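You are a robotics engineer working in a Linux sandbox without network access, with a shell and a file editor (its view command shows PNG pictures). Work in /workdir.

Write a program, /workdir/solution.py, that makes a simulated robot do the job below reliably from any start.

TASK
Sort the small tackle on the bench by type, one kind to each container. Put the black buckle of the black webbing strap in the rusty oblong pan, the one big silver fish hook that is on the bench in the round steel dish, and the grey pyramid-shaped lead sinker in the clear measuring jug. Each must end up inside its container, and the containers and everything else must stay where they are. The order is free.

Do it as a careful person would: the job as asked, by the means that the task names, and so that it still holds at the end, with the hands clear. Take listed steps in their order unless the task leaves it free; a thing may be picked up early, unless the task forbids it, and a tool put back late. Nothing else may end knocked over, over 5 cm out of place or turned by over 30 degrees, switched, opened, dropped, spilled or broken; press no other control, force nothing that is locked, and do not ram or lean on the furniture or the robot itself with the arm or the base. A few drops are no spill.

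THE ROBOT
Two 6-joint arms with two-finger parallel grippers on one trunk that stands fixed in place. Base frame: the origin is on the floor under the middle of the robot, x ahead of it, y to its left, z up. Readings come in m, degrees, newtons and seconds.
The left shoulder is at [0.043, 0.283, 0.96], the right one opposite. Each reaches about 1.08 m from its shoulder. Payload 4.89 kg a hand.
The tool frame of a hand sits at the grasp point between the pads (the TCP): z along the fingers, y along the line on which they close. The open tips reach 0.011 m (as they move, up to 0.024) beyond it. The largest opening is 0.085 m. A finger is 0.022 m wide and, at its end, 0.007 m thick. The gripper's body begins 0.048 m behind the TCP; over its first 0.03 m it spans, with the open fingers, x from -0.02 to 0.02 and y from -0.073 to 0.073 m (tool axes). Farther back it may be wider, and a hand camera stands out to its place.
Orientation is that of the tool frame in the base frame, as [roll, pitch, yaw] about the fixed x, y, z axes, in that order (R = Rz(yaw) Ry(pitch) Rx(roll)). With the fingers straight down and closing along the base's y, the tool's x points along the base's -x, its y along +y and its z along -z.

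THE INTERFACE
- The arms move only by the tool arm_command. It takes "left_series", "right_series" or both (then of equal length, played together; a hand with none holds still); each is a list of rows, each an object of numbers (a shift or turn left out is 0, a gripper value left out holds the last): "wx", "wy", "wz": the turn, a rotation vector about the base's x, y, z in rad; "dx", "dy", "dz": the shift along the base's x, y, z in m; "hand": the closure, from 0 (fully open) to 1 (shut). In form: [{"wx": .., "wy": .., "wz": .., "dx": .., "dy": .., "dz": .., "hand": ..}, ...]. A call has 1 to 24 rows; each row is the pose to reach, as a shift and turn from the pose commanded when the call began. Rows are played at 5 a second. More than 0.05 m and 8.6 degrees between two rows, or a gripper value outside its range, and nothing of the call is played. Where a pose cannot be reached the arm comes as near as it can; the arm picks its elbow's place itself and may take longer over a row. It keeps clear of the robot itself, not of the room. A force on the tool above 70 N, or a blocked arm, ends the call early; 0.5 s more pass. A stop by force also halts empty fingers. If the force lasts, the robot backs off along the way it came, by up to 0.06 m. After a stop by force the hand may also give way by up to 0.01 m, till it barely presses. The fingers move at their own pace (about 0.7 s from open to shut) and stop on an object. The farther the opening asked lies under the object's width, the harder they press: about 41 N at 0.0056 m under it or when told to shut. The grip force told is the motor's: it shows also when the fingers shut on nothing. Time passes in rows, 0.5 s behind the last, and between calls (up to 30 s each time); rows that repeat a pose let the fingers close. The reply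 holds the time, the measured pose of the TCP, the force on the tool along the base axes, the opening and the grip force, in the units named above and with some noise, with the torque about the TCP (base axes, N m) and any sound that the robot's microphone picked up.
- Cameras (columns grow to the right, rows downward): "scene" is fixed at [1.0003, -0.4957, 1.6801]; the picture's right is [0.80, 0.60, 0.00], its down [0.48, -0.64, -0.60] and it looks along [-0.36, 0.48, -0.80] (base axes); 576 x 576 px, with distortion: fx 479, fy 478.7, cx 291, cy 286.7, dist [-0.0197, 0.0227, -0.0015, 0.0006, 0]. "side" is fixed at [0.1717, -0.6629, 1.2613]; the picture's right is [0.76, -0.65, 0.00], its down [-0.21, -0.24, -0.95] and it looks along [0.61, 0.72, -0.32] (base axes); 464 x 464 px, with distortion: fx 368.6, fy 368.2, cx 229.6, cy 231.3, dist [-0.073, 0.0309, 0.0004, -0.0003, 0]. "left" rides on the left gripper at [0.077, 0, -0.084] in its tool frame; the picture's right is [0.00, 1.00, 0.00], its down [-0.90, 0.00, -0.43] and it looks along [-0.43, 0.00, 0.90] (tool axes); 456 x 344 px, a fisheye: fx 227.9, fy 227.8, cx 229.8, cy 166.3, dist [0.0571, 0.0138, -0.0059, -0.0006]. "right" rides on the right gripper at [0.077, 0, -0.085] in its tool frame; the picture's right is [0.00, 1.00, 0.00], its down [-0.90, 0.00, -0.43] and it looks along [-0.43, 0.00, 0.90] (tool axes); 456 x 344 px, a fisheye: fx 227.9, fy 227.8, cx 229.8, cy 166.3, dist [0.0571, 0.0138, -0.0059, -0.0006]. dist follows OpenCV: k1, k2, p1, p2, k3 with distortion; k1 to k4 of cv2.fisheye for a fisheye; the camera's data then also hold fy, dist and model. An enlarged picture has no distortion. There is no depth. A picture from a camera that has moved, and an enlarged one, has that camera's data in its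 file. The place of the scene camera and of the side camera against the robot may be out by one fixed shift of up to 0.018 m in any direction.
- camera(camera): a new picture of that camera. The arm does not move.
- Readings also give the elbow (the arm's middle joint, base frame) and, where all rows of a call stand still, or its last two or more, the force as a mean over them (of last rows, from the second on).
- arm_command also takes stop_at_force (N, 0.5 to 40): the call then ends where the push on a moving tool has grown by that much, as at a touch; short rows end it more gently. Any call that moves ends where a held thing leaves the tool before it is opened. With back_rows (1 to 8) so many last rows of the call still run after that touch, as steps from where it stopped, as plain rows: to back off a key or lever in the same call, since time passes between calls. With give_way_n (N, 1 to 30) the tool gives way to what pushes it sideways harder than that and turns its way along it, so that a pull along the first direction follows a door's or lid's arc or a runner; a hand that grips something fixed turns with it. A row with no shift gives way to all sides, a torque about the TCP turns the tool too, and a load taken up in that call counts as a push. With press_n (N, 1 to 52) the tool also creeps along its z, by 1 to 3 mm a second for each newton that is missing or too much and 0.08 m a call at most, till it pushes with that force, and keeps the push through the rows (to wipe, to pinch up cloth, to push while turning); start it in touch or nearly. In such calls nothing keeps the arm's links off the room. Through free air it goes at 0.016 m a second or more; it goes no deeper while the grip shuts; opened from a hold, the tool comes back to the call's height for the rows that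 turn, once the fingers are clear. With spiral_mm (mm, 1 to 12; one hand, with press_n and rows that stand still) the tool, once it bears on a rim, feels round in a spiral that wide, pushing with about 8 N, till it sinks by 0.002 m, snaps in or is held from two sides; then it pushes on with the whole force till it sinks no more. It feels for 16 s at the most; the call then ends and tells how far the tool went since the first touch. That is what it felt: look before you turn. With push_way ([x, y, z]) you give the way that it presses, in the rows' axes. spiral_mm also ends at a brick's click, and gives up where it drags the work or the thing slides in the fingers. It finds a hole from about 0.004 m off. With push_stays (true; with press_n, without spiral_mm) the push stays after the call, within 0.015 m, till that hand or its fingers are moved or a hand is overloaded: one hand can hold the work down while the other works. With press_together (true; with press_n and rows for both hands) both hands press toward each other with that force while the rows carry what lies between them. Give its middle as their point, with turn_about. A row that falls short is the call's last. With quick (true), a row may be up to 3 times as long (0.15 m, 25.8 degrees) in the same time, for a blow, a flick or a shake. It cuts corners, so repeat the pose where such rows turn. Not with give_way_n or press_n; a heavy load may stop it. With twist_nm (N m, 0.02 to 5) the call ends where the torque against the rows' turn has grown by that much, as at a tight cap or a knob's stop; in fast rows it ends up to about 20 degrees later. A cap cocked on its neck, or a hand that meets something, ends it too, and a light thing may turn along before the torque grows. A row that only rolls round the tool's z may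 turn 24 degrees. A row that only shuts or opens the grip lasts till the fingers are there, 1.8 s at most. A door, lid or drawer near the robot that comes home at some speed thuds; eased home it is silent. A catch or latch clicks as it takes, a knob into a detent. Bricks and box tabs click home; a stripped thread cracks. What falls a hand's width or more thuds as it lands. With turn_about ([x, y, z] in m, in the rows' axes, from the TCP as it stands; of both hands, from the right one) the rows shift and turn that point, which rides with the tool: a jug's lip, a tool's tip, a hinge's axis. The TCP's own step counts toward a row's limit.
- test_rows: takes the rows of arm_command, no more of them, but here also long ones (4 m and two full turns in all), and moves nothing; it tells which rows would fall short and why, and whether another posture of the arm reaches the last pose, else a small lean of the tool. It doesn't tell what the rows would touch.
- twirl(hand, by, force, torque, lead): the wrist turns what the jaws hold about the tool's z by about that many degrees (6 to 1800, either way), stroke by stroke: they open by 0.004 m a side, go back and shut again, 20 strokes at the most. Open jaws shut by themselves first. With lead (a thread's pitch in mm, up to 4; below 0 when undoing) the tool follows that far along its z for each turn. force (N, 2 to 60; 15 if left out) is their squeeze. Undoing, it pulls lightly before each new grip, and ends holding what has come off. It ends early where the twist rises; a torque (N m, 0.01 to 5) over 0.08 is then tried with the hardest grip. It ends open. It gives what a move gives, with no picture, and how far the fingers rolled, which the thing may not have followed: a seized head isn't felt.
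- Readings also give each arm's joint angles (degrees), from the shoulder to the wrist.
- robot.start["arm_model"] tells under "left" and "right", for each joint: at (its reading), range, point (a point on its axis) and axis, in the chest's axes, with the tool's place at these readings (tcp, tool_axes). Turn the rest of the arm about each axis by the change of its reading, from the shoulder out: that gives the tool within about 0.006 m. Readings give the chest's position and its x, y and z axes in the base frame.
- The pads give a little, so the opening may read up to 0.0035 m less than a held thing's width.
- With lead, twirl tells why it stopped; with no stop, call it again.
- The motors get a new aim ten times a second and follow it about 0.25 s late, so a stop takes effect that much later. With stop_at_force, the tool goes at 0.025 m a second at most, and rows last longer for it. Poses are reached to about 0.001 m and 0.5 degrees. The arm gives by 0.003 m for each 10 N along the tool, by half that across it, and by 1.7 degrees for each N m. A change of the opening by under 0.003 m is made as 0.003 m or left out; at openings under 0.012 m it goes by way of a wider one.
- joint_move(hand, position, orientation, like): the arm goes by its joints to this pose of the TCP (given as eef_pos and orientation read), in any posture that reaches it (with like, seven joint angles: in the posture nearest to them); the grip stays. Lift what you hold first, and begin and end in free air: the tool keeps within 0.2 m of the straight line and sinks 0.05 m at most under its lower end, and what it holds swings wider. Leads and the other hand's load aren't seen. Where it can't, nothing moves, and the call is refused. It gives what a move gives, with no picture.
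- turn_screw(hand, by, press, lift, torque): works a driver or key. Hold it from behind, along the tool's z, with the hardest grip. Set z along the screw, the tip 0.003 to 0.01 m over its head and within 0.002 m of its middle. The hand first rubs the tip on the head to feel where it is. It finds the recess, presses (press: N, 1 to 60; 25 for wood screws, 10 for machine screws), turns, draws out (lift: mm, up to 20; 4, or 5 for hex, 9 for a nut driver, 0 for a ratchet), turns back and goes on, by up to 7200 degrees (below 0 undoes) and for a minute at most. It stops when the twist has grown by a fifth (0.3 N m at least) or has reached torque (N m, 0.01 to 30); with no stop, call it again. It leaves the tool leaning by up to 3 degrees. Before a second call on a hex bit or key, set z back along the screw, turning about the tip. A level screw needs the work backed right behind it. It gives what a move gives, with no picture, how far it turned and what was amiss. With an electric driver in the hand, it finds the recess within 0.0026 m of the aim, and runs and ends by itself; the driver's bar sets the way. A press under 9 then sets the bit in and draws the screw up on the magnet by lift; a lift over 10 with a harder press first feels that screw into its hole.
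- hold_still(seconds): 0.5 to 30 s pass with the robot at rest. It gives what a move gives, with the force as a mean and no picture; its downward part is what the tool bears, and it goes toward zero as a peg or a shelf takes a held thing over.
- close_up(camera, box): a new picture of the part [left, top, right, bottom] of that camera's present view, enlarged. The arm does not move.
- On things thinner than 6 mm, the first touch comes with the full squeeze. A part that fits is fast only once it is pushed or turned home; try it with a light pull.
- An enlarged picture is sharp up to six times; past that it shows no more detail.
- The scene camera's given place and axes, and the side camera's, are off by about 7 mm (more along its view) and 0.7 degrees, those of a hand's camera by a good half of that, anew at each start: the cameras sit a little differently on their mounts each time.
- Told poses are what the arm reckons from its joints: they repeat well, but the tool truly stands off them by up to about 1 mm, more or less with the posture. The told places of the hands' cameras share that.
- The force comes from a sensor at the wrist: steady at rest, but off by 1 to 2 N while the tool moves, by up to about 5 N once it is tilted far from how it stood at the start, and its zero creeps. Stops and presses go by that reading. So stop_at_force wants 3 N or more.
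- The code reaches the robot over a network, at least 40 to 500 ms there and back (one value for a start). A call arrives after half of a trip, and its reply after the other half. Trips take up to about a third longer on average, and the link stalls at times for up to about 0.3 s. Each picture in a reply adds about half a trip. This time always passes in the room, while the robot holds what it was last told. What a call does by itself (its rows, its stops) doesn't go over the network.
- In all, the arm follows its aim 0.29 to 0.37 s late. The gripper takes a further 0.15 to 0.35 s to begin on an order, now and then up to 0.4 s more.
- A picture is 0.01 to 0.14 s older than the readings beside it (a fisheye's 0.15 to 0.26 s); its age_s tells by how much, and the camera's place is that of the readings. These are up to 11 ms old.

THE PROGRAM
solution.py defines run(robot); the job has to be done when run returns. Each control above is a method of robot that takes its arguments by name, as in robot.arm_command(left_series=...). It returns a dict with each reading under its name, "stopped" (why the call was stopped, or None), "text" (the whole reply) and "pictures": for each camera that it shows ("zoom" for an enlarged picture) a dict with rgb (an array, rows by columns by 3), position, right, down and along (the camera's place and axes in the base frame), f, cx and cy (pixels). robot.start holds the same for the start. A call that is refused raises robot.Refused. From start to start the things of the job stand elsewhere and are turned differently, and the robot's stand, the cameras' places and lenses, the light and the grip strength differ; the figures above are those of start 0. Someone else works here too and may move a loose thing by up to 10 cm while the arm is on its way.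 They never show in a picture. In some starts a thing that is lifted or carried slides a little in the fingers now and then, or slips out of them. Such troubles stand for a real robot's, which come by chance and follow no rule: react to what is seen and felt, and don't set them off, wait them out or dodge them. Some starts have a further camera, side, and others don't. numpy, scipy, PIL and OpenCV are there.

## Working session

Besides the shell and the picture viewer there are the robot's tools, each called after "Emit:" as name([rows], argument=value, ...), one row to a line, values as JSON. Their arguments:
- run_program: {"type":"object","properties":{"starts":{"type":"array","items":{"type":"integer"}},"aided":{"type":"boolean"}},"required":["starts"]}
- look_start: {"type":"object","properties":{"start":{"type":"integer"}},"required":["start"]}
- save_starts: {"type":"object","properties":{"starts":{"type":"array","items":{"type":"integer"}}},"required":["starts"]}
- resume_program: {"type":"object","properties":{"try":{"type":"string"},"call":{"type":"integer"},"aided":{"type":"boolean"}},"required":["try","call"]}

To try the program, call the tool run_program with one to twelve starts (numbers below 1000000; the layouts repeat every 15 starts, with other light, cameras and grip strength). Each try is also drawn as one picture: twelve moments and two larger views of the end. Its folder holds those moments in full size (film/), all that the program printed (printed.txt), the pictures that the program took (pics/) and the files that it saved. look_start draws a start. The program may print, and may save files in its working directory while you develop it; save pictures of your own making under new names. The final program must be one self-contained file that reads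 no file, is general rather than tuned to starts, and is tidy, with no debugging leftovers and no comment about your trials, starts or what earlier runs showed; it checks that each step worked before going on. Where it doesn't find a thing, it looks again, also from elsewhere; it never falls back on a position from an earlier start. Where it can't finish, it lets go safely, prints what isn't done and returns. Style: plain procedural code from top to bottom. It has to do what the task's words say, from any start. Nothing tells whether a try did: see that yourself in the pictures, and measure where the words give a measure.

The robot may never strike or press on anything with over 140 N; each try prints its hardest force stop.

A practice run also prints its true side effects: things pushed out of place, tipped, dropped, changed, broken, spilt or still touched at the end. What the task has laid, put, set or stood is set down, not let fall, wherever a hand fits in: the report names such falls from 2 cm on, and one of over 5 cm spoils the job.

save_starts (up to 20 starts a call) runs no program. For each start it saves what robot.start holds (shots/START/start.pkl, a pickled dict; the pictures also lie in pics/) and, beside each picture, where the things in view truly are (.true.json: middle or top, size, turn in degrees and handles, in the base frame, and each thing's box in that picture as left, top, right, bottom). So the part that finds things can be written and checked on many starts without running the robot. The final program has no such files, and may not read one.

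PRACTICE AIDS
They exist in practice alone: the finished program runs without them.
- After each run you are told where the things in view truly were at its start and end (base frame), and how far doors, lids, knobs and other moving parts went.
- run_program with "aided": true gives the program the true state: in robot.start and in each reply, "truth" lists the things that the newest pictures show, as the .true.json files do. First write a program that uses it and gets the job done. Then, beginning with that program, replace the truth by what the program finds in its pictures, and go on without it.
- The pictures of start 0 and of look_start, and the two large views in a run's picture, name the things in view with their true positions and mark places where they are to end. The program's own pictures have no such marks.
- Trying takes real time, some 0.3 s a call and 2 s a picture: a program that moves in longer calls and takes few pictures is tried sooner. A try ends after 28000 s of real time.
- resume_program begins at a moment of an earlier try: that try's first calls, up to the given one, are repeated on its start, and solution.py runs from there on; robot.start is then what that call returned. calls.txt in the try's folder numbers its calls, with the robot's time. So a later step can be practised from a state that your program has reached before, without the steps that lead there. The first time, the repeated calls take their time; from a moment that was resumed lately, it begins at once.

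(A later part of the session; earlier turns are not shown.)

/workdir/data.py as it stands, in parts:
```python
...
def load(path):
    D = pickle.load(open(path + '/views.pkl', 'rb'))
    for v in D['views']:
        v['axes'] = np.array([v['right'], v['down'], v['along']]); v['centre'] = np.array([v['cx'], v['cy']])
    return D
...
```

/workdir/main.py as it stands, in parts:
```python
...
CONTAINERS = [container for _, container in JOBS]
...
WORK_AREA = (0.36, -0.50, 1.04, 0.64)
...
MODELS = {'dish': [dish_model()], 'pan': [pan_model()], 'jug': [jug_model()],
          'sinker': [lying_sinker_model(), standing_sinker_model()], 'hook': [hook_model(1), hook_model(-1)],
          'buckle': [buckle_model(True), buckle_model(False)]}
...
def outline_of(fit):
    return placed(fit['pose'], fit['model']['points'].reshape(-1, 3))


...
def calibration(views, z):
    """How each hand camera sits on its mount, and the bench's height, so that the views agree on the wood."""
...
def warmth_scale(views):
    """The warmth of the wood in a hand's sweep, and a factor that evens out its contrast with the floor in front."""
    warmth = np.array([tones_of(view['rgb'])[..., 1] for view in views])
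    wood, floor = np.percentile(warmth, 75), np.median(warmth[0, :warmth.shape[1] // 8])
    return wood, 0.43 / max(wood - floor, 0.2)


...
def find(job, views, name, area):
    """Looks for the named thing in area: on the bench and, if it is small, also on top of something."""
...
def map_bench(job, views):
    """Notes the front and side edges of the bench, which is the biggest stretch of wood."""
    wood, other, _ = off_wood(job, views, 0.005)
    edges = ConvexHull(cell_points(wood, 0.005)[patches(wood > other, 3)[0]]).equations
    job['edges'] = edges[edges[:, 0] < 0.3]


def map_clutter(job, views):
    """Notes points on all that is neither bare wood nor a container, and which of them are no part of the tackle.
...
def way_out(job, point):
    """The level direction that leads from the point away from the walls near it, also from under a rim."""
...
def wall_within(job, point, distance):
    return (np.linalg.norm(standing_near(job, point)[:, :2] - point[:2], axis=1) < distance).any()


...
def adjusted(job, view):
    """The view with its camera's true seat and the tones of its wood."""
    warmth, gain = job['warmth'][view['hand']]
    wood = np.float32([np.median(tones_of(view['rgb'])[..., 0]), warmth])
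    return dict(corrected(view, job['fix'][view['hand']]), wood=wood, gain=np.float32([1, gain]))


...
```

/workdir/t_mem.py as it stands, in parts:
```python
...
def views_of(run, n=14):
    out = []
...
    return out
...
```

```bash
cd /workdir && sed -n 420,780p main.py
```

```text
    """Looks for the named thing in area: on the bench and, if it is small, also on top of something."""
    count = 16 if area == WORK_AREA else 8
    for z in job['bench'] + np.array([0] if name in CONTAINERS else [0, 0.06]):
        fits = [refine(views, shape, pose, shape['free'])
                for shape in MODELS[name] for pose in candidates(views, shape, area, z, count)]
        if keep_best(job, name, fits, 0.7 if name in CONTAINERS else 0.95):
            return True
    return False


def still_there(job, view, name):
    """Whether a view of a part of the container shows it at its place, which it then sets right."""
    fit = job['found'][name]
    fit = refine([view], fit['model'], fit['pose'], [0, 1])
    there = fit['parts'] @ fit['seen'] > fit['model']['least'] * max(fit['seen'].sum(), 1.5)
    if there:
        job['found'][name] = fit
    return there


def off_wood(job, views, cell):
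    """For each cell of the work area, how many views show wood there, how many something else, how many a container."""
    counts = 0
    for view in views:
        sheet = top_view(view, WORK_AREA, job['bench'] + 0.007, cell)
        kind = np.uint8(sheet['tones'][..., 1] < -0.28)
        for fit in [job['found'][name] for name in CONTAINERS if name in job['found']]:
            hull = cv2.convexHull(np.int32(np.rint(cells(sheet, outline_of(fit))[:, ::-1])).copy())
            cv2.fillConvexPoly(kind, hull, 2)
        counts = counts + (kind == np.arange(3)[:, None, None]) * sheet['seen']
    return counts


def cell_points(mask, cell):
    return WORK_AREA[:2] + cell * np.dstack(np.indices(mask.shape))


def patches(mask, thinnest):
    """The separate patches of the mask, without what is thinner than so many cells, the biggest first."""
    labels, count = label(binary_opening(mask, np.ones((thinnest, thinnest))))
    return sorted((labels == number + 1 for number in range(count)), key=np.sum, reverse=True)


def map_bench(job, views):
    """Notes the front and side edges of the bench, which is the biggest stretch of wood."""
    wood, other, _ = off_wood(job, views, 0.005)
    edges = ConvexHull(cell_points(wood, 0.005)[patches(wood > other, 3)[0]]).equations
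    job['edges'] = edges[edges[:, 0] < 0.3]


def map_clutter(job, views):
    """Notes points on all that is neither bare wood nor a container, and which of them are no part of the tackle.

    Big things on the bench count as tall, the floor and small things as flat.
    """
    wood, other, hidden = off_wood(job, views, 0.005)
    grid = cell_points(wood, 0.005)
    floor = ~on_bench(job, grid)
    tall = binary_opening((other > wood + hidden) & ~floor, np.ones((11, 11)))
    taken = floor | (other >= wood + hidden)
    points = np.c_[grid[taken], job['bench'] + TALL * tall[taken]]
    apart = [np.linalg.norm(points - job['found'][thing]['pose'][:3], axis=1) > 0.15
             for thing in LUMPS if thing in job['found']]
    job['clutter'] = np.r_[points, points[tall[taken]] - TALL / 2 * UP]
    job['others'] = points[(floor | tall)[taken] | np.all(apart, axis=0)]


def lump_fit(job, name, spot, grips):
    """A fit for a thing of which no more is known than where to grip it."""
    shape = dict(LUMPS[name], grips=grips, flats=())
    return {'model': shape, 'pose': np.r_[spot[:2], job['bench'], 0, 1, 1], 'lump': True}


def lump_grips(points, thickness):
    """The thickest place of a lump, and grips across this and its other thick places."""
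    middle, grips = points[thickness.argmax()], []
    while thickness.any() and len(grips) < 8:
        spot = points[thickness.argmax()]
        near = np.linalg.norm(points - spot, axis=1) < 0.028
        x, y = np.linalg.eigh(np.cov(points[near].T))[1][:, 1]
        grips.append((*(1000 * (spot - middle)), np.degrees(np.arctan2(y, x)), 20))
        thickness = thickness * ~near
    return middle, grips + [(0, 0, grips[0][2] + 90, 20)]


def find_lump(job, views, name, area):
    """Looks for the sinker or the strap as a grey lump where there was bare wood, for when it has fallen askew."""
    if name not in LUMPS:
        return False
    least, most = LUMPS[name]['areas']
    wood, other, hidden = off_wood(job, views, 0.002)
    grid = cell_points(wood, 0.002)
    distance, nearest = cKDTree(job['others'][:, :2]).query(grid, distance_upper_bound=0.007)
    tall = np.r_[job['others'][:, 2] > job['bench'], False][nearest]
    doubtful = tall | np.pad((wood + other + hidden)[3:-3, 3:-3] == 0, 3, constant_values=True)
    for lump in patches(((other > wood) | doubtful) & (np.isinf(distance) | tall), 5):
        border = binary_dilation(lump, iterations=6) & ~binary_dilation(lump, iterations=3)
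        if (least < lump.sum() * 0.002 ** 2 < most and wood[border].sum() > 3.5 * other[border].sum()
                and not doubtful[lump].any() and in_area(grid[lump].mean(0), area)):
            job['found'][name] = lump_fit(job, name, *lump_grips(grid[lump], distance_transform_edt(lump)[lump]))
            return True
    return False


def obstacles(job, but=None):
    outlines = [outline_of(job['found'][name]) for name in CONTAINERS if name in job['found'] and name != but]
    return np.concatenate([job['clutter']] + outlines)


# Moving

def pose_of(job, hand):
    turn = Rotation.from_euler('xyz', job['now'][hand + '_orientation'], degrees=True).as_matrix()
    return np.array(job['now'][hand + '_eef_pos']), turn


def gap_of(job, hand):
    return job['now'][hand + '_finger_gap']


def yaw_of(turn):
    return np.arctan2(-turn[0, 1], turn[1, 1])


def wrapped(angle, period):
    return (angle + period / 2) % period - period / 2


def reach(hand, point):
    return np.linalg.norm(point[..., :2] - ARM_BASE[hand], axis=-1)


def nearer_hand(point):
    return min(ARM_BASE, key=lambda hand: reach(hand, point))


def heading(hand, point):
    """The direction of the arm's plane with the tool at the point."""
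    x, y = point[:2] - ARM_BASE[hand]
    return np.arctan2(y, x) + np.arcsin(0.134 / reach(hand, point)) * np.sign(ARM_BASE[hand][1])


def fingertips(gap):
    """How far the fingertips stand out beyond the TCP at this opening."""
    return np.sqrt(0.057 ** 2 - (gap / 2 - 0.0055) ** 2) - 0.0324


def within_reach(hand, point, lean):
    """Whether the arm gets the tool to the point with its fingers leaning outwards by this angle."""
    wrist_out = np.sqrt(reach(hand, point) ** 2 - 0.134 ** 2) - 0.242 * np.sin(lean) - 0.1 * np.cos(lean)
    wrist_up = point[2] - 0.96 + 0.242 * np.cos(lean) - 0.1 * np.sin(lean)
    return np.hypot(wrist_out, wrist_up) < 0.795


def pointing_down(hand, point, yaw, least_lean=0):
    """The tool's orientation at yaw, leaning outwards no more than the arm needs to reach the point."""
    leans = np.radians(np.arange(45, least_lean - 1, -1))
    lean = leans[within_reach(hand, point, leans)].min(initial=leans[0])
    turn = Rotation.from_rotvec([*(lean * unit(heading(hand, point) - np.pi / 2)), 0]) * Rotation.from_rotvec(yaw * UP)
    return turn.as_matrix() @ FINGERS_DOWN


def crowding(points, tcp, turn, gap, span=0):
    """By how much the points come nearer than is comfortable to the gripper, its camera and a load of this span."""
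    x, y, z = ((points - tcp) @ turn).T
    wide = np.interp(-z, (-0.024, 0.01, 0.028, 0.068), (gap / 2 + 0.007, gap / 2 + 0.014, gap / 2 + 0.032, 0.068))
    thick = np.interp(-z, (0, 0.03, 0.07, 0.08), (0.011, 0.02, 0.02, 0.045))
    gripper = np.max([abs(y) - wide, abs(x) - np.maximum(thick, span), z - 0.024], axis=0)
    camera = np.linalg.norm([x - 0.08, y, np.maximum(z + 0.1, 0)], axis=0) - 0.03
    return 0.01 - np.minimum(gripper, camera).min(initial=0.01)


def standing_near(job, point):
    """The points of obstacles that stand up from the bench within the gripper's span of the point."""
    points = obstacles(job)
    return points[(points[:, 2] > job['bench'] + 0.02) & (np.linalg.norm(points[:, :2] - point[:2], axis=1) < 0.2)]


def way_out(job, point):
    """The level direction that leads from the point away from the walls near it, also from under a rim."""
    walls = [job['clutter'][job['clutter'][:, 2] > job['bench']]]
    for name, fit in job['found'].items():
        if name in CONTAINERS:
            scale = 1.3 if lies_in(job, point, name) else 0.7
            walls.append(placed(fit['pose'], scale * fit['model']['points'].reshape(-1, 3)))
    apart = (point - np.concatenate(walls)) * (1, 1, 0)
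    push = (np.linalg.norm(apart, axis=1) + 0.005) ** -6 @ apart
    return push / np.linalg.norm(push)


def wall_within(job, point, distance):
    return (np.linalg.norm(standing_near(job, point)[:, :2] - point[:2], axis=1) < distance).any()


def follow(job, hand, poses, step, **guard):
    """Moves the tool through the poses in straight lines. False where it is stopped on the way or falls short."""
    path = [pose_of(job, hand)]
    for (start, facing), (target, turn) in zip(path + poses, poses):
        swing = Rotation.from_matrix(turn @ facing.T).as_rotvec()
        count = 1 + int(max(np.linalg.norm(target - start) / step, np.linalg.norm(swing) / 0.125))
        path += [(start + share * (target - start), Rotation.from_rotvec(share * swing).as_matrix() @ facing)
                 for share in (np.arange(count) + 0.5) / count]
    path += 2 * poses[-1:]
    for last in reversed(range(len(path) - 1, 0, -24)):
        (start, facing), *batch = path[max(last - 24, 0):last + 1]
        shifts = [np.r_[target - start, Rotation.from_matrix(turn @ facing.T).as_rotvec()] for target, turn in batch]
        rows = [dict(zip(ROW, shift.tolist())) for shift in shifts]
        job['now'] = job['robot'].arm_command(**{hand + '_series': rows}, **guard)
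        if job['now']['stopped']:
            return False
    short = pose_of(job, hand)[0] - poses[-1][0]
    if np.linalg.norm(short) < 0.006:
        return True
    if np.linalg.norm(job['now'][hand + '_ft_force']) > 8:
        job['now'] = job['robot'].arm_command(**{hand + '_series': 2 * [dict(zip(ROW, short.tolist()))]})
    return False


def move(job, hand, target, turn, step=0.045, **guard):
    """Moves the tool straight to one pose, turning the way round that the wrist allows."""
    start, facing = pose_of(job, hand)
    poses = [(target, turn)]
    if abs(yaw_of(turn) - yaw_of(facing)) > 2.4:
        halfway = (start + target) / 2
        poses.insert(0, (halfway, pointing_down(hand, halfway, (yaw_of(turn) + yaw_of(facing)) / 2)))
    return follow(job, hand, poses, step, **guard)


def move_over(job, hand, spot, z, yaw, step=0.035, **guard):
    target = np.r_[spot[:2], z]
    return move(job, hand, target, pointing_down(hand, target, yaw), step, **guard)


def advance(job, hand, by, step, **guard):
    """Moves the tool along its fingers."""
    start, turn = pose_of(job, hand)
    return move(job, hand, start + by * turn[:, 2], turn, step, **guard)


def rise(job, hand, z):
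    start, turn = pose_of(job, hand)
    return start[2] > z - 0.005 or move_over(job, hand, start, z, yaw_of(turn))


def set_gap(job, hand, gap):
    job['now'] = job['robot'].arm_command(**{hand + '_series': [{'hand': float(np.clip(1 - gap / FULL_GAP, 0, 1))}]})


def park(job, hand):
    if np.linalg.norm(pose_of(job, hand)[0] - PARKED[hand]) > 0.01:
        rise(job, hand, job['bench'] + TRAVEL_HEIGHT)
        move(job, hand, PARKED[hand], FINGERS_DOWN)


def travel(job, hand, target, turn):
    """Takes the empty hand to the target above everything on the bench, with the other hand out of the way."""
    park(job, 'left' if hand == 'right' else 'right')
    rise(job, hand, min(target[2], job['bench'] + TRAVEL_HEIGHT))
    return move(job, hand, target, turn)


# Looking

def snapshot(job, hand, box):
    picture = job['robot'].close_up(camera=hand, box=box)['pictures']['zoom']
    tcp, turn = pose_of(job, hand)
    return {'hand': hand, 'rgb': picture['rgb'], 'f': picture['f'], 'centre': np.array([picture['cx'], picture['cy']]),
            'axes': np.array([picture[axis] for axis in ('right', 'down', 'along')]),
            'position': np.array(picture['position']), 'fingertips': tcp + turn @ (0.012, 0, 0.026)}


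def adjusted(job, view):
    """The view with its camera's true seat and the tones of its wood."""
    warmth, gain = job['warmth'][view['hand']]
    wood = np.float32([np.median(tones_of(view['rgb'])[..., 0]), warmth])
    return dict(corrected(view, job['fix'][view['hand']]), wood=wood, gain=np.float32([1, gain]))


def look(job, hand, box):
    return adjusted(job, snapshot(job, hand, box))


def view_pose(hand, point, distance, yaw):
    """The tool's pose from which its camera looks straight down at the point."""
    for lean in range(0, 45, 2):
        turn = pointing_down(hand, point, yaw, lean)
        tcp = point - turn @ (0.07, 0, distance - 0.085)
        if pointing_down(hand, tcp, yaw)[2, 2] <= turn[2, 2] + 1e-6:
            break
    return tcp, turn


def sweep(job, hand):
    """Pictures of this hand's side of the bench, each time from somewhat different places."""
    aside = 0.03 * min(job['surveys'], 1) * unit(2.4 * job['surveys'])
    views = []
    for spot in SURVEY_SPOTS[hand]:
        target = np.r_[spot + aside, job['bench'] + 0.34]
        travel(job, hand, target, pointing_down(hand, target, 0, 15 * (spot[0] > 0.7)))
        views.append(snapshot(job, hand, WIDE))
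    return views


def first_survey(job):
    """Calibrates the cameras on the bench and looks for everything. False where the bench can't be made out."""
    close, wide = [], []
    for hand in ARM_BASE:
        for yaw, height in ((-1.2, 0.18), (0, 0.30), (1.2, 0.18)):
            target = np.r_[CALIBRATION_SPOT[hand], job['bench'] + height]
            travel(job, hand, target, pointing_down(hand, target, yaw))
            close.append(snapshot(job, hand, MEDIUM))
        views = sweep(job, hand)
        job['warmth'][hand] = warmth_scale(views)
        wide += views
    job['surveys'] += 1
    result = calibration(close + wide, job['bench'])
    if result is None:
        return False
    job['fix'], job['bench'] = result
    views = [adjusted(job, view) for view in wide]
    map_bench(job, views)
    for name in MODELS:
        find(job, views, name, WORK_AREA)
    map_clutter(job, views)
    return True


def look_at(job, spot, distance, yaw, box):
    """A view of the spot on the bench from above."""
    point = np.r_[np.clip(spot[:2], WORK_AREA[:2], WORK_AREA[2:]), job['bench']]
    hand = nearer_hand(point)
    travel(job, hand, *view_pose(hand, point, distance, yaw))
    return look(job, hand, box)


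def views_round(job, spot, aside):
    """Wide views of the spot from above and from three sides, each taken when it is asked for."""
    for way, yaw in ((0, 0), (unit(1.3), 0.8), (unit(3.1), 0), (unit(-1.3), -0.8)):
        yield look_at(job, spot[:2] + aside * way, 0.42, yaw, WIDE)


def look_again(job, name, lumps=True):
    """Looks for the thing where it was last, then round about from several sides."""
    if name not in job['found']:
        return False
    spot, views = middle_of(job['found'][name]), []
    if name not in CONTAINERS and find(job, [look_at(job, spot, 0.29, 0, NEAR)], name, around(spot, 0.05)):
        return True
    for view in views_round(job, spot, 0.033 if name in CONTAINERS else 0.1):
        if find(job, [view], name, around(spot, 0.14)):
            return True
        views.append(view)
    return lumps and find_lump(job, views, name, WORK_AREA)


def locate(job, name):
    """Looks for the thing near its last place, then all over the bench. True where it has been seen from above."""
    if look_again(job, name):
        return True
    views = [adjusted(job, view) for hand in ARM_BASE for view in sweep(job, hand)]
    job['surveys'] += 1
```

```bash
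cd /workdir && sed -n 780,1130p main.py
```

```text
    job['surveys'] += 1
    known = dict(job['found'])
    if (find(job, views, name, WORK_AREA) or find_lump(job, views, name, WORK_AREA)) and look_again(job, name):
        return True
    job['found'] = known
    return False


# Handling

def holding(job, hand):
    return gap_of(job, hand) > 0.0004 and job['now'][hand + '_gripper_force'] > 5


def choose_grasp(job, hand, fit):
    """The plainest way to take the thing that keeps clear of its neighbours and hasn't been in vain before."""
    shape, near = fit['model'], standing_near(job, fit['pose'])
    tilts = (0,) if shape['flats'] else (0, -17, 17, -32, 32)
    best, least = None, np.inf
    for (rank, (x, y, across, width)), askew, flip, tilt, aside in product(
            enumerate(shape['grips']), (0, -20, 20), (0, 180), tilts, (0, -0.006, 0.006)):
        cost = rank + (abs(askew) + abs(tilt)) / 25 + flip / 600 + 100 * abs(aside)
        spot, width = placed(fit['pose'], (x / 1000, y / 1000, 0)), width / 1000 * fit['pose'][4]
        yaw = wrapped(wrapped(fit['pose'][3] + np.radians(across + askew), np.pi) + np.radians(flip), 2 * np.pi)
        if cost >= least or max(abs(yaw), abs(yaw - heading(hand, spot))) > 2.8:
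            continue
        turn = pointing_down(hand, spot + 0.025 * UP, yaw) @ Rotation.from_euler('y', tilt, degrees=True).as_matrix()
        opening = min(width + 0.02 + abs(askew) / 2000, FULL_GAP)
        corner = 0.011 * np.sin(np.radians(tilt))
        tcp = spot + turn @ (aside + corner, 0, -fingertips(opening) - abs(corner) / 2)
        in_vain = sum(np.linalg.norm(tcp - old['tcp']) < 0.018 and abs(turn[:, 1] @ old['turn'][:, 1]) ** 8
                      for old in job['in vain'])
        crowded = crowding(near, tcp, turn, opening)
        cost += 300 * crowded + 2 * in_vain
        lean = np.arctan2(turn[:2, 2] @ unit(heading(hand, spot)), -turn[2, 2])
        if cost < least and (tilt == 0 or within_reach(hand, tcp - APPROACH * turn[:, 2], lean)):
            best, least = {'tcp': tcp, 'turn': turn, 'width': width, 'opening': opening, 'crowded': crowded}, cost
    return best


def touch_down(job, hand, tcp, turn, opening):
    """Comes down along the fingers until they bear on something. True where that is near the place expected."""
    along = turn[:, 2]
    above = tcp - along * (tcp[2] - job['bench'] - 0.19) / along[2]
    set_gap(job, hand, opening)
    if (travel(job, hand, above, pointing_down(hand, above, yaw_of(turn)))
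            and move(job, hand, tcp - APPROACH * along, turn)
            and move(job, hand, tcp - 0.016 * along, turn, 0.005, stop_at_force=4)):
        advance(job, hand, 0.032, 0.002, stop_at_force=4)
    return bool(job['now']['stopped']) and np.linalg.norm(pose_of(job, hand)[0] - tcp) < 0.017


def littered(job, grasp):
    """Whether something flat, such as the strap, lies where the fingers come down."""
    x, y, _ = np.abs((job['clutter'] - grasp['tcp']) @ grasp['turn']).T
    return ((x < 0.018) & (y > grasp['width'] / 2 + 0.008) & (y < grasp['opening'] / 2 + 0.008)).any()


def take(job, hand, grasp, shape):
    """Feels for the surface with open fingers, shuts them and eases the grip. True where they hold the thing."""
    width, opening = grasp['width'], grasp['opening']
    narrowest, widest = shape.get('gaps', (width - 0.008, width + 0.008))
    if not touch_down(job, hand, grasp['tcp'], grasp['turn'], opening):
        return False
    # The tips reach further as the fingers shut, so the hand draws back first.
    spare = shape['spare'] + shape.get('headroom', 0) * littered(job, grasp)
    advance(job, hand, fingertips(opening) - max(fingertips(width) + spare, fingertips(narrowest) - 0.002), 0.02)
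    set_gap(job, hand, narrowest - 0.001)
    if not (holding(job, hand) and narrowest < gap_of(job, hand) < widest):
        return False
    if gap_of(job, hand) > 0.015 and 'gaps' not in shape:
        set_gap(job, hand, gap_of(job, hand) - 0.002)
    return holding(job, hand)


def slide_out(job, hand, fit):
    """Slides a flat thing away from a wall under the shut fingertips. False where they have no room for that."""
    away = way_out(job, middle_of(fit))
    for outward, (x, y) in product((0, 0.007), fit['model']['flats']):
        tcp = placed(fit['pose'], (x / 1000, y / 1000, fit['model']['level'])) + outward * away + fingertips(0) * UP
        turn = pointing_down(hand, tcp, wrapped(np.arctan2(away[1], away[0]), np.pi))
        if crowding(standing_near(job, tcp), tcp, turn, 0) < 0.009:
            if touch_down(job, hand, tcp, turn, 0):
                move(job, hand, pose_of(job, hand)[0] + SLIDE * away, turn, 0.006, press_n=6)
                fit['pose'][:3] += SLIDE * away
            return True
    return False


def look_closely(job, hand, thing, as_lump):
    """Looks at the thing once more just before it is gripped. False where it isn't seen at its place."""
    fit = job['found'][thing]
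    spot = middle_of(fit)
    if as_lump or 'lump' in fit:
        return find_lump(job, list(views_round(job, spot, 0.1)), thing, around(spot, LUMPS[thing]['spread']))
    aside = 0.035 * wall_within(job, spot, 0.03) * way_out(job, spot)
    travel(job, hand, *view_pose(hand, spot + aside, 0.28, wrapped(fit['pose'][3], np.pi)))
    return find(job, [look(job, hand, NEAR)], thing, around(spot, 0.04))


def pick(job, hand, thing):
    """Grips the thing. Gives the load's middle in the tool's frame, its span and how low it may hang, or None.

    Close to a wall, a flat thing is slid into the open and the sinker is pinched out of there however it lies.
    Every third try in a row does without that, and takes the buckle by its strap.
    """
    failures = job['failures']
    job['failures'] += 1
    third = failures % 3 == 2
    if not look_closely(job, hand, thing, third and thing == 'buckle') and not failures:
        return None
    fit = job['found'][thing]
    spot, grasp = middle_of(fit), choose_grasp(job, hand, fit)
    if not third and (grasp['crowded'] > 0.008 or (failures and wall_within(job, spot, 0.05))):
        if slide_out(job, hand, fit):
            return None
        if thing == 'sinker':
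            x, y, _ = way_out(job, spot)
            fit = job['found'][thing] = lump_fit(job, thing, spot, [(0, 0, np.degrees(np.arctan2(y, x)), 48)])
            grasp = choose_grasp(job, hand, fit)
    if not take(job, hand, grasp, fit['model']):
        job['in vain'].append(grasp)
        set_gap(job, hand, grasp['opening'])
        return None
    job['failures'] = 0
    (tcp, turn), span = pose_of(job, hand), radius_of(MODELS[thing][0])
    if 'lump' in fit:
        return {'middle': np.zeros(3), 'span': span, 'droop': span * (thing == 'sinker')}
    return {'middle': (spot - tcp) @ turn, 'span': span, 'droop': 1.3 * span * abs(turn[2, 0])}


def back_off(job, hand, load):
    """Draws a load just gripped out from under any rim, so that lifting it can't catch there."""
    tcp, turn = pose_of(job, hand)
    if not wall_within(job, tcp, load['span'] + 0.015) or any(lies_in(job, tcp, name) for name in CONTAINERS):
        return True
    return move(job, hand, tcp + 0.03 * way_out(job, tcp) + 0.005 * UP, turn, 0.01)


def table_points(hands):
    """A grid over the part of the work area that all these hands reach with ease."""
    grid = np.mgrid[WORK_AREA[0]:WORK_AREA[2]:0.02, WORK_AREA[1]:WORK_AREA[3]:0.02].reshape(2, -1).T
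    return grid[np.all([reach(hand, grid) < UPRIGHT_REACH - 0.05 for hand in hands], axis=0)]


def route(job, hand, start, end, goal):
    """The point to pass between start and end that keeps a load most over bare wood."""
    points = obstacles(job, but=goal)
    berths = ((cKDTree(points[:, :2]), 0.06), (cKDTree(points[points[:, 2] > job['bench'] + 0.02, :2]), 0.11))
    passes = np.r_[[(start + end) / 2], table_points([hand])]
    cost = 0.02 * (np.arange(len(passes)) > 0)
    for point, (tree, berth) in product((start, end), berths):
        free = tree.query(np.linspace(point, passes, 20), distance_upper_bound=berth)[0]
        cost += np.linalg.norm(passes - point, axis=1) * (0.5 + 4 * np.clip(1 - free / berth, 0, 1).mean(0))
    return passes[cost.argmin()]


def clear_height(job, hand, spot, yaw, span):
    """The lowest height at which the hand and its load pass over the spot."""
    near = standing_near(job, spot)
    for z in job['bench'] + np.arange(CARRY_HEIGHT, TRAVEL_HEIGHT, 0.005):
        tcp = np.r_[spot[:2], z]
        if crowding(near, tcp - 0.004 * UP, pointing_down(hand, tcp, yaw), gap_of(job, hand) + 0.02, span + 0.01) <= 0:
            break
    return z


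def carry(job, hand, spot, yaw, load, goal=None):
    """Carries the load to the spot, as low as the things on the way allow. True where it is still held there."""
    tcp, turn = pose_of(job, hand)
    start = tcp - 0.03 * turn[:, 2]
    corners = [start[:2], route(job, hand, start[:2], spot[:2], goal), spot[:2]]
    way = [point for a, b in zip(corners, corners[1:])
           for point in np.linspace(a, b, 1 + int(np.linalg.norm(b - a) / 0.034), endpoint=False)] + corners[2:]
    yaws = np.linspace(yaw_of(turn), yaw, len(way))
    heights = maximum_filter1d([clear_height(job, hand, *step, load['span']) for step in zip(way, yaws)], 3)
    if goal:
        outline = outline_of(job['found'][goal])
        near = cKDTree(outline[:, :2]).query(way)[0] < 0.15
        heights[near] = np.maximum(heights[near], max(outline[:, 2].max() + OVER_RIM, spot[2]))
    points = np.c_[way + way[-1:], [*heights, max(spot[2], job['bench'] + CARRY_HEIGHT)]] + load['droop'] * UP
    poses = [(point, pointing_down(hand, point, angle)) for point, angle in zip(points, [*yaws, yaw])]
    return follow(job, hand, [(start, turn)] + poses, 0.035) and holding(job, hand)


def lower(job, hand, spot, surface, yaw):
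    """Lowers the load until it bears on something. True where that was near the surface expected."""
    move_over(job, hand, spot, surface + 0.005, yaw, 0.0035, stop_at_force=3)
    return pose_of(job, hand)[0][2] < surface + 0.042


def barest_patch(job):
    """The middle of the barest patch of the bench that both hands reach."""
    spots = table_points(ARM_BASE)
    return np.r_[spots[cKDTree(obstacles(job)[:, :2]).query(spots)[0].argmax()], job['bench']]


def set_down(job, hand, load):
    spot = barest_patch(job)
    if carry(job, hand, spot, 0, load):
        lower(job, hand, spot, job['bench'], 0)


def withdraw(job, hand):
    if pose_of(job, hand)[0][2] < job['bench'] + 0.14:
        advance(job, hand, -0.07, 0.02)


def let_go(job, hand):
    set_gap(job, hand, max(gap_of(job, hand) + 0.01, 0.032))
    withdraw(job, hand)


def release_pose(job, hand, container, load):
    """Where the TCP lets go in the container, and the yaw at which the gripper has most room there."""
    fit = job['found'][container]
    start, facing = pose_of(job, hand)
    near, spot = standing_near(job, fit['pose']), fit['pose'][:3] + fit['model']['release'] * UP
    if container == 'pan':
        # At the pan's far end the buckle draws most of its strap in after it.
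        spot[:2] += 0.04 * unit(fit['pose'][3]) * np.sign(unit(fit['pose'][3]) @ (spot - start)[:2])
    options = []
    for yaw in np.radians(np.arange(-95, 96, 5)):
        turn = pointing_down(hand, spot, yaw)
        tcp = spot if container == 'jug' else spot - (turn @ load['middle']) * (1, 1, 0)
        cost = crowding(near, tcp, turn, gap_of(job, hand) + 0.03) + 0.002 * abs(yaw - yaw_of(facing))
        options.append((cost, tcp, yaw))
    return min(options, key=lambda option: option[0])[1:]


def enter_jug(job, hand, load):
    """Makes sure from above that the jug is there, and dips the load into it as deep as the hand fits."""
    for sightings in range(3):
        tcp, yaw = release_pose(job, hand, 'jug', load)
        dip = load['span'] * abs(pointing_down(hand, tcp + 0.08 * UP, yaw)[2, 0])
        above = outline_of(job['found']['jug'])[:, 2].max() + OVER_RIM + dip
        if not carry(job, hand, np.r_[tcp[:2], above], yaw, load, 'jug'):
            return False
        if still_there(job, look(job, hand, WIDE), 'jug') or sightings == 2:
            tcp[:2] = job['found']['jug']['pose'][:2]
            return (move_over(job, hand, tcp, above + load['droop'] - 0.005, yaw)
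                    and move_over(job, hand, tcp, tcp[2], yaw, 0.004, stop_at_force=3))
        if not (move(job, hand, *view_pose(hand, tcp * (1, 1, 0) + job['bench'] * UP, 0.42, yaw), 0.035)
                and find(job, [look(job, hand, WIDE)], 'jug', around(tcp, 0.14))):
            break
    return False


def place(job, hand, thing, container, load):
    """Carries the load into the container. False where it is lost on the way or the container can't be entered."""
    if container == 'jug':
        return enter_jug(job, hand, load)
    tcp, yaw = release_pose(job, hand, container, load)
    if 'lump' in job['found'][thing]:
        # The buckle may hang anywhere below the grip, so the whole strap is lifted.
        there = (rise(job, hand, tcp[2] + STRAP_LIFT) and move_over(job, hand, tcp, tcp[2] + STRAP_LIFT, yaw, 0.02)
                 and move_over(job, hand, tcp, job['bench'] + 0.1, yaw, 0.02))
    else:
        there = carry(job, hand, tcp, yaw, load, container)
    return there and lower(job, hand, tcp, job['bench'] + job['found'][container]['model']['floor'], yaw)


def transfer(job, thing, container):
    """Takes the thing into its container, or into the open for the other hand or a better grip to take over."""
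    goal, spot = job['found'][container], middle_of(job['found'][thing])
    hand = min(ARM_BASE, key=lambda hand: max(reach(hand, goal['pose']), reach(hand, spot) + 0.04)
               + max(reach(hand, spot), UPRIGHT_REACH) * 100)
    load = pick(job, hand, thing)
    if load is None:
        withdraw(job, hand)
        return
    fit = job['found'][thing]
    in_reach = hand == nearer_hand(goal['pose']) or reach(hand, goal['pose']) < goal['model']['reach']
    ready = in_reach and ('lump' not in fit or np.linalg.norm(pose_of(job, hand)[0] - barest_patch(job)) < 0.07)
    job['put in'][thing] = back_off(job, hand, load) and ready and place(job, hand, thing, container, load)
    if not job['put in'][thing] and holding(job, hand):
        set_down(job, hand, load)
    tcp, turn = pose_of(job, hand)
    fit['pose'][:2] += (tcp + turn @ load['middle'] - middle_of(fit))[:2]
    let_go(job, hand)


def is_in(job, thing, container):
    return thing in job['found'] and lies_in(job, middle_of(job['found'][thing]), container)


def put_away(job, thing, container):
    """Brings the thing into its container, and says how that ended."""
    misses = retakes = job['failures'] = 0
    for _ in range(ATTEMPTS):
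        if not locate(job, container) and not locate(job, container):
            return f'Not done: the {container} for the {thing} is not found.'
        put_in = job['put in'].get(thing) and is_in(job, thing, container)
        if put_in:
            seen = look_again(job, thing, lumps=container == 'pan' and 'lump' in job['found'][thing])
        else:
            seen = locate(job, thing)
        if is_in(job, thing, container):
            if not seen:
                return f'The {thing} left the hand in the {container}, but is not made out there.'
            # A buckle that got away at the pan's rim has left its strap outside, and is drawn further in.
            if put_in or container != 'pan' or retakes == 2:
                return f'The {thing} lies in the {container}.'
            retakes += 1
        if seen:
            transfer(job, thing, container)
        else:
            misses += 1
            if misses == 2:
                return f'Not done: the {thing} is not found.'
    return f'Not done: the {thing} could not be brought into the {container}.'


def run(robot):
    job = {'robot': robot, 'now': robot.start, 'bench': ROUGH_BENCH_HEIGHT, 'warmth': {}, 'found': {}, 'surveys': 0,
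           'in vain': [], 'put in': {}}
    outcome = {thing: f'Not done: the {thing} is not in the {container}.' for thing, container in JOBS}
    try:
        if first_survey(job) or first_survey(job):
            # The second round checks that each thing is still in its container, and puts it back if it isn't.
            for thing, container in 2 * JOBS:
                outcome[thing] = put_away(job, thing, container)
    except robot.Refused as refusal:
        print('The robot refused a command:', refusal)
    for hand in ARM_BASE:
        try:
            if holding(job, hand):
                set_down(job, hand, {'span': 0.05, 'droop': 0.02})
                let_go(job, hand)
            park(job, hand)
        except robot.Refused as refusal:
            print(f'The {hand} hand could not be taken clear:', refusal)
    print('\n'.join(outcome.values()))
```

```bash
cd /workdir && ls | head -80; d=$(ls -d */027_start7507 027_start7507 2>/dev/null | head -1); echo $d; ls $d; sed -n 95,140p $d/calls.txt | cut -c1-260
```

```text
aided2.py
base_aided.py
brief.sh
build.py
collect.py
collect2.py
data.py
devtail.py
dv.py
e1.py
e10.py
e2.py
e3.py
e4.py
e5.py
e6.py
e7.py
e8.py
e9.py
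ed.py
exp1.py
main.py
main_old1.py
main_old2.py
main_old3.py
main_old4.py
main_old5.py
main_old6.py
main_old7.py
main_old8.py
mont.py
pics
probe.py
runs
seg.sh
shots
solution.py
start0
story.py
t_aa.py
t_ab.py
t_ac.py
t_all.py
t_cal.py
t_d.py
t_find.py
t_h.py
t_j.py
t_k.py
t_l.py
t_m.py
t_mem.py
t_mos.py
t_n.py
t_p.py
t_q.py
t_r.py
t_s.py
t_shape.py
t_sv.py
t_u.py
t_v.py
t_w.py
t_x.py
t_y.py
t_z.py
tmp
vision.py
runs/027_start7507
calls.txt
film
film.png
pics
printed.txt
solution.py
95 216.1 s close_up
96 219.7 s arm_command
97 219.9 s close_up
98 222.0 s arm_command
99 223.8 s arm_command
100 225.2 s arm_command
101 226.2 s arm_command
102 231.8 s arm_command
103 234.6 s arm_command
104 236.2 s arm_command
105 237.9 s arm_command
106 239.7 s arm_command
107 241.9 s arm_command
108 243.3 s arm_command
109 245.3 s arm_command
110 246.9 s arm_command
111 249.9 s arm_command
112 250.1 s close_up
113 254.5 s arm_command
114 258.5 s arm_command
115 258.7 s close_up
116 260.7 s arm_command
117 264.7 s arm_command
118 268.9 s arm_command
119 269.1 s close_up
120 271.1 s arm_command
121 272.9 s arm_command
122 274.3 s arm_command
123 275.3 s arm_command
124 280.9 s arm_command
125 283.7 s arm_command
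126 285.1 s arm_command
127 287.5 s arm_command
128 289.5 s arm_command
129 291.5 s arm_command
130 296.0 s arm_command
131 299.8 s arm_command
132 301.0 s arm_command
133 303.0 s arm_command
134 305.1 s arm_command
135 309.1 s arm_command
136 309.3 s close_up
137 312.7 s arm_command
138 312.9 s close_up
139 316.2 s arm_command
140 316.4 s close_up
```

```bash
cd /workdir && cat build.py probe.py t_mem.py ed.py
```

```text
import sys
s = open('main.py').read()
if len(sys.argv) > 1: s += open('devtail.py').read().replace('__DROPS__', sys.argv[1])
open('solution.py', 'w').write(s)
compile(s, 'solution.py', 'exec')
import cv2, numpy as np
def run(robot):
    s = robot.start
    print(s['clock'], s['stopped'], *[(k, s[k]) for k in s if k.split('_', 1)[-1] in ('eef_pos', 'orientation', 'ft_force', 'finger_gap')])
    ims = []
    for c in ('scene', 'side', 'left', 'right'):
        try: r = robot.camera(camera=c)
        except robot.Refused: continue
        cv2.imwrite(f'my_{c}.png', r['pictures'][c]['rgb'][..., ::-1])
        print(c, [(t['name'], t['centre'], t.get('tilt')) for t in r['truth'] if 'pan' in t['name'] or 'buckle' in t['name']])
import sys, glob, json, time, resource, pickle
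import main
from main import *
def rss(): return resource.getrusage(resource.RUSAGE_SELF).ru_maxrss // 1024
def views_of(run, n=14):
    out = []
    for i, p in enumerate(sorted(glob.glob(f'runs/{run}/pics/*_zoom.png'))[:n]):
        j = json.load(open(p[:-4] + '.json')); axes = np.array([j[k] for k in ('right', 'down', 'along')])
        turn = axes.T @ np.array([[0, 1, 0], [-0.9026, 0, -0.4305], [-0.4305, 0, 0.9026]])
        out.append({'hand': 'left' if i < 7 else 'right', 'rgb': cv2.imread(p)[..., ::-1].copy(), 'f': j['f'], 'centre': np.array([j['cx'], j['cy']]),
                    'axes': axes, 'position': np.array(j['position']), 'fingertips': j['position'] + turn @ (0.012 - 0.077, 0, 0.026 + 0.085)})
    return out
if __name__ == '__main__':
    np.set_printoptions(suppress=True, precision=4)
    V = views_of(sys.argv[1]); print('start', rss())
    job = {'found': {}, 'warmth': {'left': warmth_scale(V[3:7]), 'right': warmth_scale(V[10:])}}
    job['fix'], job['bench'] = calibration(V[:3] + V[7:10] + V[3:7] + V[10:], 0.8); print('calibration', rss(), round(time.process_time()))
    views = [adjusted(job, v) for v in V[3:7] + V[10:]]; map_bench(job, views)
    for n in MODELS: print(n, find(job, views, n, WORK_AREA), job['found'][n]['pose'], round(merit(job['found'][n]), 2), rss(), round(time.process_time()))
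    map_clutter(job, views); print(rss())
def edit(path, *pairs):
    s = open(path).read()
    for a, b in zip(pairs[::2], pairs[1::2]):
        assert s.count(a) == 1, (s.count(a), a)
        s = s.replace(a, b)
    open(path, 'w').write(s)
def between(path, start, end, new):
    s = open(path).read()
    a = s.index(start); b = s.index(end, a) if end else len(s)
    open(path, 'w').write(s[:a] + new + s[b:])
```

```bash
cd /workdir && cat devtail.py && cp probe.py solution.py && ls runs/027_start7507/pics | sed -n 20,60p
```

```text
# ---- development wrapper ----
import pickle, time, traceback
DEV = {'log': [], 'views': [], 'brief': []}
DROPS = __DROPS__
def _log(*a):
    DEV['log'].append(' '.join(str(x) for x in a)); open('log.txt', 'w').write('\n'.join(DEV['log']))
def _wrap(name, after=None, before=None):
    f = globals()[name]
    def g(*a, **k):
        if before: before(*a, **k)
        r = f(*a, **k)
        if after: after(r, *a, **k)
        return r
    globals()[name] = g
def _state(job, hand):
    n = job['now']
    return f"{hand} t={n['clock']} p={np.round(np.array(n[hand+'_eef_pos'])-job['bench']*UP,4)} o={n[hand+'_orientation']} F={n[hand+'_ft_force']} gap={n[hand+'_finger_gap']} gf={n[hand+'_gripper_force']} stop={n['stopped']}"
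def _snap(r, job, hand, box):
    r['truth'] = DEV.get('truth'); r['id'] = len(DEV['views']); DEV['views'].append(r); _log('  picture', r['id'])
def _adj(r, job, view): DEV['views'][view['id']] = r
def _find(r, job, views, name, area, *a):
    f = job['found'].get(name)
    _log('FIND', name, [v['id'] for v in views], np.round(area, 2), r and (f"{np.round(f['pose']-np.r_[0, 0, job['bench'], 0, 0, 0], 4)} m{merit(f):.2f} {np.round(f['parts'], 2)} {np.round(f['tones'], 2)}"))
    if not r: DEV['brief'].append('no-' + name[0])
_wrap('still_there', lambda r, job, view, name: _find(r, job, [view], name, [0]))
_wrap('choose_grasp', lambda r, job, hand, fit: _log('GRASP', np.round(r['tcp'], 3), np.round(Rotation.from_matrix(r['turn']).as_euler('xyz', degrees=True)), round(r['width'], 3)))
def _step(name):
    def after(r, job, *a):
        _log(name.upper(), [x for x in a if isinstance(x, str)], r if isinstance(r, (bool, np.bool_, str, type(None))) else 'ok')
        if name in ('pick',) and (r is None or r is False or r is np.False_): DEV['brief'].append('miss')
    return after
def _moved(r, job, hand, poses, *a, **k):
    target = poses[-1][0]
    if len(poses) > 2: _log('   way', np.round([p[0][2] - job['bench'] for p in poses], 3))
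    _log('   move', _state(job, hand), 'off=%.1f' % (1000*np.linalg.norm(pose_of(job, hand)[0]-target)), k or '')
    if 'left the tool' in str(job['now']['stopped']): DEV['brief'].append('SLIP')
_wrap('snapshot', _snap); _wrap('adjusted', _adj); _wrap('find', _find); _wrap('follow', _moved)
_wrap('set_gap', lambda r, job, hand, gap: _log('   grip', _state(job, hand)))
for _n in ('pick', 'place', 'set_down', 'put_away', 'lower', 'first_survey'): _wrap(_n, _step(_n))
_wrap('first_survey', lambda r, job: (DEV.update(job=job), _log('bench', job['bench'], job['warmth'])))
_wrap('find_lump', lambda r, job, views, name, area: r and (_log('LUMP', name, [v['id'] for v in views], np.round(job['found'][name]['pose'][:2], 3), np.round(job['found'][name]['model']['grips'])[:, :3].tolist()), DEV['brief'].append('lump')))
class _Proxy:
    def __init__(s, robot): s.r = robot; s.start = robot.start; s.Refused = robot.Refused; s.close_up = s._close
    def _close(s, **k):
        r = s.r.close_up(**k); DEV['truth'] = r.get('truth'); return r
    def arm_command(s, **k):
        key = [x for x in k if x.endswith('_series')][0]
        if DEV.get('drop') and len(k[key]) > 5:
            (lo, hi), thing, gap, here, outline = DEV.pop('drop'); rows = k[key]
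            rng = np.random.default_rng(len(DEV['log']) + int(gap * 1e5)); d = rng.uniform(lo, hi) / 1000
            A = np.array([[r[c] for c in ROW] for r in rows]); t = np.arange(2, len(rows) - 1, 0.05)
            F = np.array([np.interp(t, np.arange(len(rows)), c) for c in A.T]).T
            hull = cv2.convexHull(np.float32(outline[:, :2]))
            dist = np.array([-cv2.pointPolygonTest(hull, tuple(map(float, p)), True) for p in (here + F[:, :3])[:, :2]])
            i = np.argmax(dist < d); row = dict(zip(ROW, F[i].tolist()))
            s.r.arm_command(**{key: rows[:int(t[i]) + 1][:22] + [row, row]})
            r = s.r.arm_command(**{key: [{'hand': 1 - (gap + 0.008) / FULL_GAP}]})
            _log('DROPPED', thing, round(d * 1000), len(rows)); DEV['brief'].append('DROP-' + thing[0])
            return dict(r, stopped='dropped')
        return s.r.arm_command(**k)
def _before_place(job, hand, thing, container, *a):
    if DROPS.get(thing) and not (thing == 'buckle' and 'lump' in job['found'][thing]):
        DEV['drop'] = (DROPS[thing].pop(0), thing, gap_of(job, hand), pose_of(job, hand)[0], outline_of(job['found'][container]))
_wrap('littered', lambda r, *a: _log('littered', r))
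_wrap('slide_out', lambda r, *a: (_log('SLIDE', r), r and DEV['brief'].append('slide')))
if DROPS.get('only'): JOBS = tuple(j for j in JOBS if j[0] in DROPS['only'])
_wrap('place', lambda *a: DEV.pop('drop', None), _before_place)
_run = run
def run(robot):
    np.set_printoptions(suppress=True, linewidth=250)
    t = time.process_time()
    try: _run(_Proxy(robot))
    except Exception: print(traceback.format_exc()[-900:]); _log(traceback.format_exc())
    job = DEV.get('job', {})
    pickle.dump({'views': DEV['views'], 'job': {k: v for k, v in job.items() if k not in ('robot', 'now')}}, open('views.pkl', 'wb'))
    from itertools import groupby
    print(' '.join(k + (f'*{n}' if n > 1 else '') for k, n in ((k, len(list(g))) for k, g in groupby(DEV['brief'])))[:500], 'cpu %.0f' % (time.process_time() - t))
019_zoom.png
022_zoom.json
022_zoom.png
026_zoom.json
026_zoom.png
030_zoom.json
030_zoom.png
032_zoom.json
032_zoom.png
036_zoom.json
036_zoom.png
039_zoom.json
039_zoom.png
041_zoom.json
041_zoom.png
043_zoom.json
043_zoom.png
047_zoom.json
047_zoom.png
051_zoom.json
051_zoom.png
056_zoom.json
056_zoom.png
072_zoom.json
072_zoom.png
080_zoom.json
080_zoom.png
083_zoom.json
083_zoom.png
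088_zoom.json
088_zoom.png
090_zoom.json
090_zoom.png
092_zoom.json
092_zoom.png
112_zoom.json
112_zoom.png
114_zoom.json
114_zoom.png
117_zoom.json
117_zoom.png
```

Emit:
resume_program(try="027_start7507", call=128, aided=true)

```text
start 7507: the program ran to its end; ended at 291 s after 4 calls; force stops 0; side effects: strap buckle is still touched; strap is still touched; picture: runs/030_start7507/film.png
truly, at the start (base frame, m): strap buckle middle [0.772, 0.022, 0.812], turned 118.0 degrees; rusty loaf pan middle [0.597, 0.031, 0.836], turned -20.0 degrees; big fishing hook middle [0.58, 0.482, 0.809], turned -43.0 degrees; steel parts dish middle [0.798, 0.238, 0.827], turned 3.0 degrees; small lead pyramid sinker middle [0.663, 0.198, 0.817], turned -47.0 degrees; measuring jug middle [0.856, -0.299, 0.879], turned 5.0 degrees
truly, at the end (base frame, m): rusty loaf pan middle [0.597, 0.031, 0.836], turned -20.0 degrees; big fishing hook middle [0.732, 0.306, 0.822], turned -44.0 degrees; steel parts dish middle [0.732, 0.309, 0.827], turned 3.0 degrees; small lead pyramid sinker middle [0.84, -0.305, 0.821], turned 13.0 degrees; measuring jug middle [0.857, -0.297, 0.879], turned 5.0 degrees; black webbing strap middle [0.738, 0.007, 0.815], its own corners [[0.772, -0.02, 0.825], [0.777, -0.005, 0.833], [0.757, -0.006, 0.824], [0.766, 0.006, 0.813]], 42% lying open; white plastic chip middle [0.684, 0.031, 0.812], turned -9.0 degrees; white rinse tub middle [0.877, -0.069, 0.837], turned -94.0 degrees; blue tub lid middle [0.877, -0.069, 0.864], turned -94.0 degrees; tackle drawer middle [0.687, -0.069, 0.688], slid to 0.0 (shut 0.0, open 0.32); nail brush middle [0.907, 0.085, 0.824], turned -9.0 degrees; degreaser bottle middle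 [1.066, -0.081, 0.942], turned -24.0 degrees; degreaser bottle trigger middle [1.033, -0.067, 1.032], turned to -0.0 degrees (shut 0.0, open 20.0); red 80 lb filler spool middle [1.129, 0.025, 0.839], turned -69.0 degrees; drive head switch middle [0.881, 0.372, 0.897], turned to -0.0 degrees (shut 0.0, open 48.0); counter zero key middle [0.948, 0.363, 0.878], slid to -0.0 (shut 0.0, open 0.002)
truly, parts that move: drive head switch turns from 0 (shut) to 48 (open) degrees: -0 at the start, -0 to -0 on the way, -0 at the end; speed dial turns from 0 (shut) to 240 (open) degrees: 0 at the start, 0 to 0 on the way, 0 at the end; tool drawer slides from 0 (shut) to 320 (open) mm: 0 at the start, 0 to 0 on the way, 0 at the end; counter zero key slides from 0 (shut) to 2 (open) mm: -0 at the start, -0 to -0 on the way, -0 at the end; take-up switch turns from 0 (shut) to 48 (open) degrees: -0 at the start, -0 to -0 on the way, -0 at the end; power switch turns from 0 (shut) to 48 (open) degrees: -0 at the start, -0 to -0 on the way, -0 at the end; degreaser bottle trigger turns from 0 (shut) to 20 (open) degrees: -0 at the start, -0 to -0 on the way, -0 at the end; tackle drawer slides from 0 (shut) to 320 (open) mm: 0 at the start, 0 to 0 on the way, 0 at the end
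289.5 None ('left_eef_pos', [0.7377, 0.0035, 0.8336]) ('left_orientation', [-180.0, -0.1, 161.9]) ('left_ft_force', [-0.8, 0.0, 0.7]) ('left_finger_gap', 0.0231) ('right_eef_pos', [0.3603, -0.4195, 1.1997]) ('right_orientation', [179.8, 0.0, -180.0]) ('right_ft_force', [-0.3, 0.3, 0.5]) ('right_finger_gap', 0.032)
scene [('strap buckle', [0.727, 0.007, 0.819], 35), ('rusty loaf pan', [0.597, 0.031, 0.836], 0)]
side [('strap buckle', [0.727, 0.007, 0.819], 35), ('rusty loaf pan', [0.597, 0.031, 0.836], 0)]
left [('rusty loaf pan', [0.597, 0.031, 0.836], 0)]
right [('rusty loaf pan', [0.597, 0.031, 0.836], 0)]
```

```bash
cd /workdir && python build.py && cat > t_wo.py <<'EOF'
import sys, pickle, os
import main
from main import *
from t_mem import views_of
np.set_printoptions(suppress=True, precision=3)
def job_of(run):
    p = f'tmp/job_{run}.pkl'
    if os.path.exists(p): return pickle.load(open(p, 'rb'))
    V = views_of(run)
    job = {'found': {}, 'warmth': {'left': warmth_scale(V[3:7]), 'right': warmth_scale(V[10:])}}
    job['fix'], job['bench'] = calibration(V[:3] + V[7:10] + V[3:7] + V[10:], 0.8)
    views = [adjusted(job, v) for v in V[3:7] + V[10:]]; map_bench(job, views)
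    for n in MODELS: find(job, views, n, WORK_AREA)
    map_clutter(job, views); pickle.dump(job, open(p, 'wb'))
    return job
def draw(job, area, S=2200):
    im = np.full((int((area[2]-area[0])*S), int((area[3]-area[1])*S), 3), 255, np.uint8)
    px = lambda p: (int((area[3]-p[1])*S), int((area[2]-p[0])*S))
    for p in job['clutter']: cv2.circle(im, px(p), 3, (60, 60, 220) if p[2] > job['bench'] else (200, 200, 200), -1)
    for n in CONTAINERS:
        for p in outline_of(job['found'][n]): cv2.circle(im, px(p), 2, (0, 0, 0), -1)
    for x, y in product(np.arange(area[0], area[2], 0.014), np.arange(area[1], area[3], 0.014)):
        p = np.array([x, y, job['bench']])
        if wall_within(job, p, 0.035): cv2.arrowedLine(im, px(p), px(p + 0.011 * way_out(job, p)), (0, 130, 0), 1, cv2.LINE_AA, tipLength=0.35)
    return im
if __name__ == '__main__':
    job = job_of(sys.argv[1])
    print(way_out(job, np.array([0.7377, 0.0035, 0.8336])))
    cv2.imwrite('tmp/wo.png', draw(job, eval(sys.argv[2])))
EOF
python t_wo.py 027_start7507 "(0.52,-0.2,0.92,0.22)"
```

```text
[0.149 0.989 0.   ]
```

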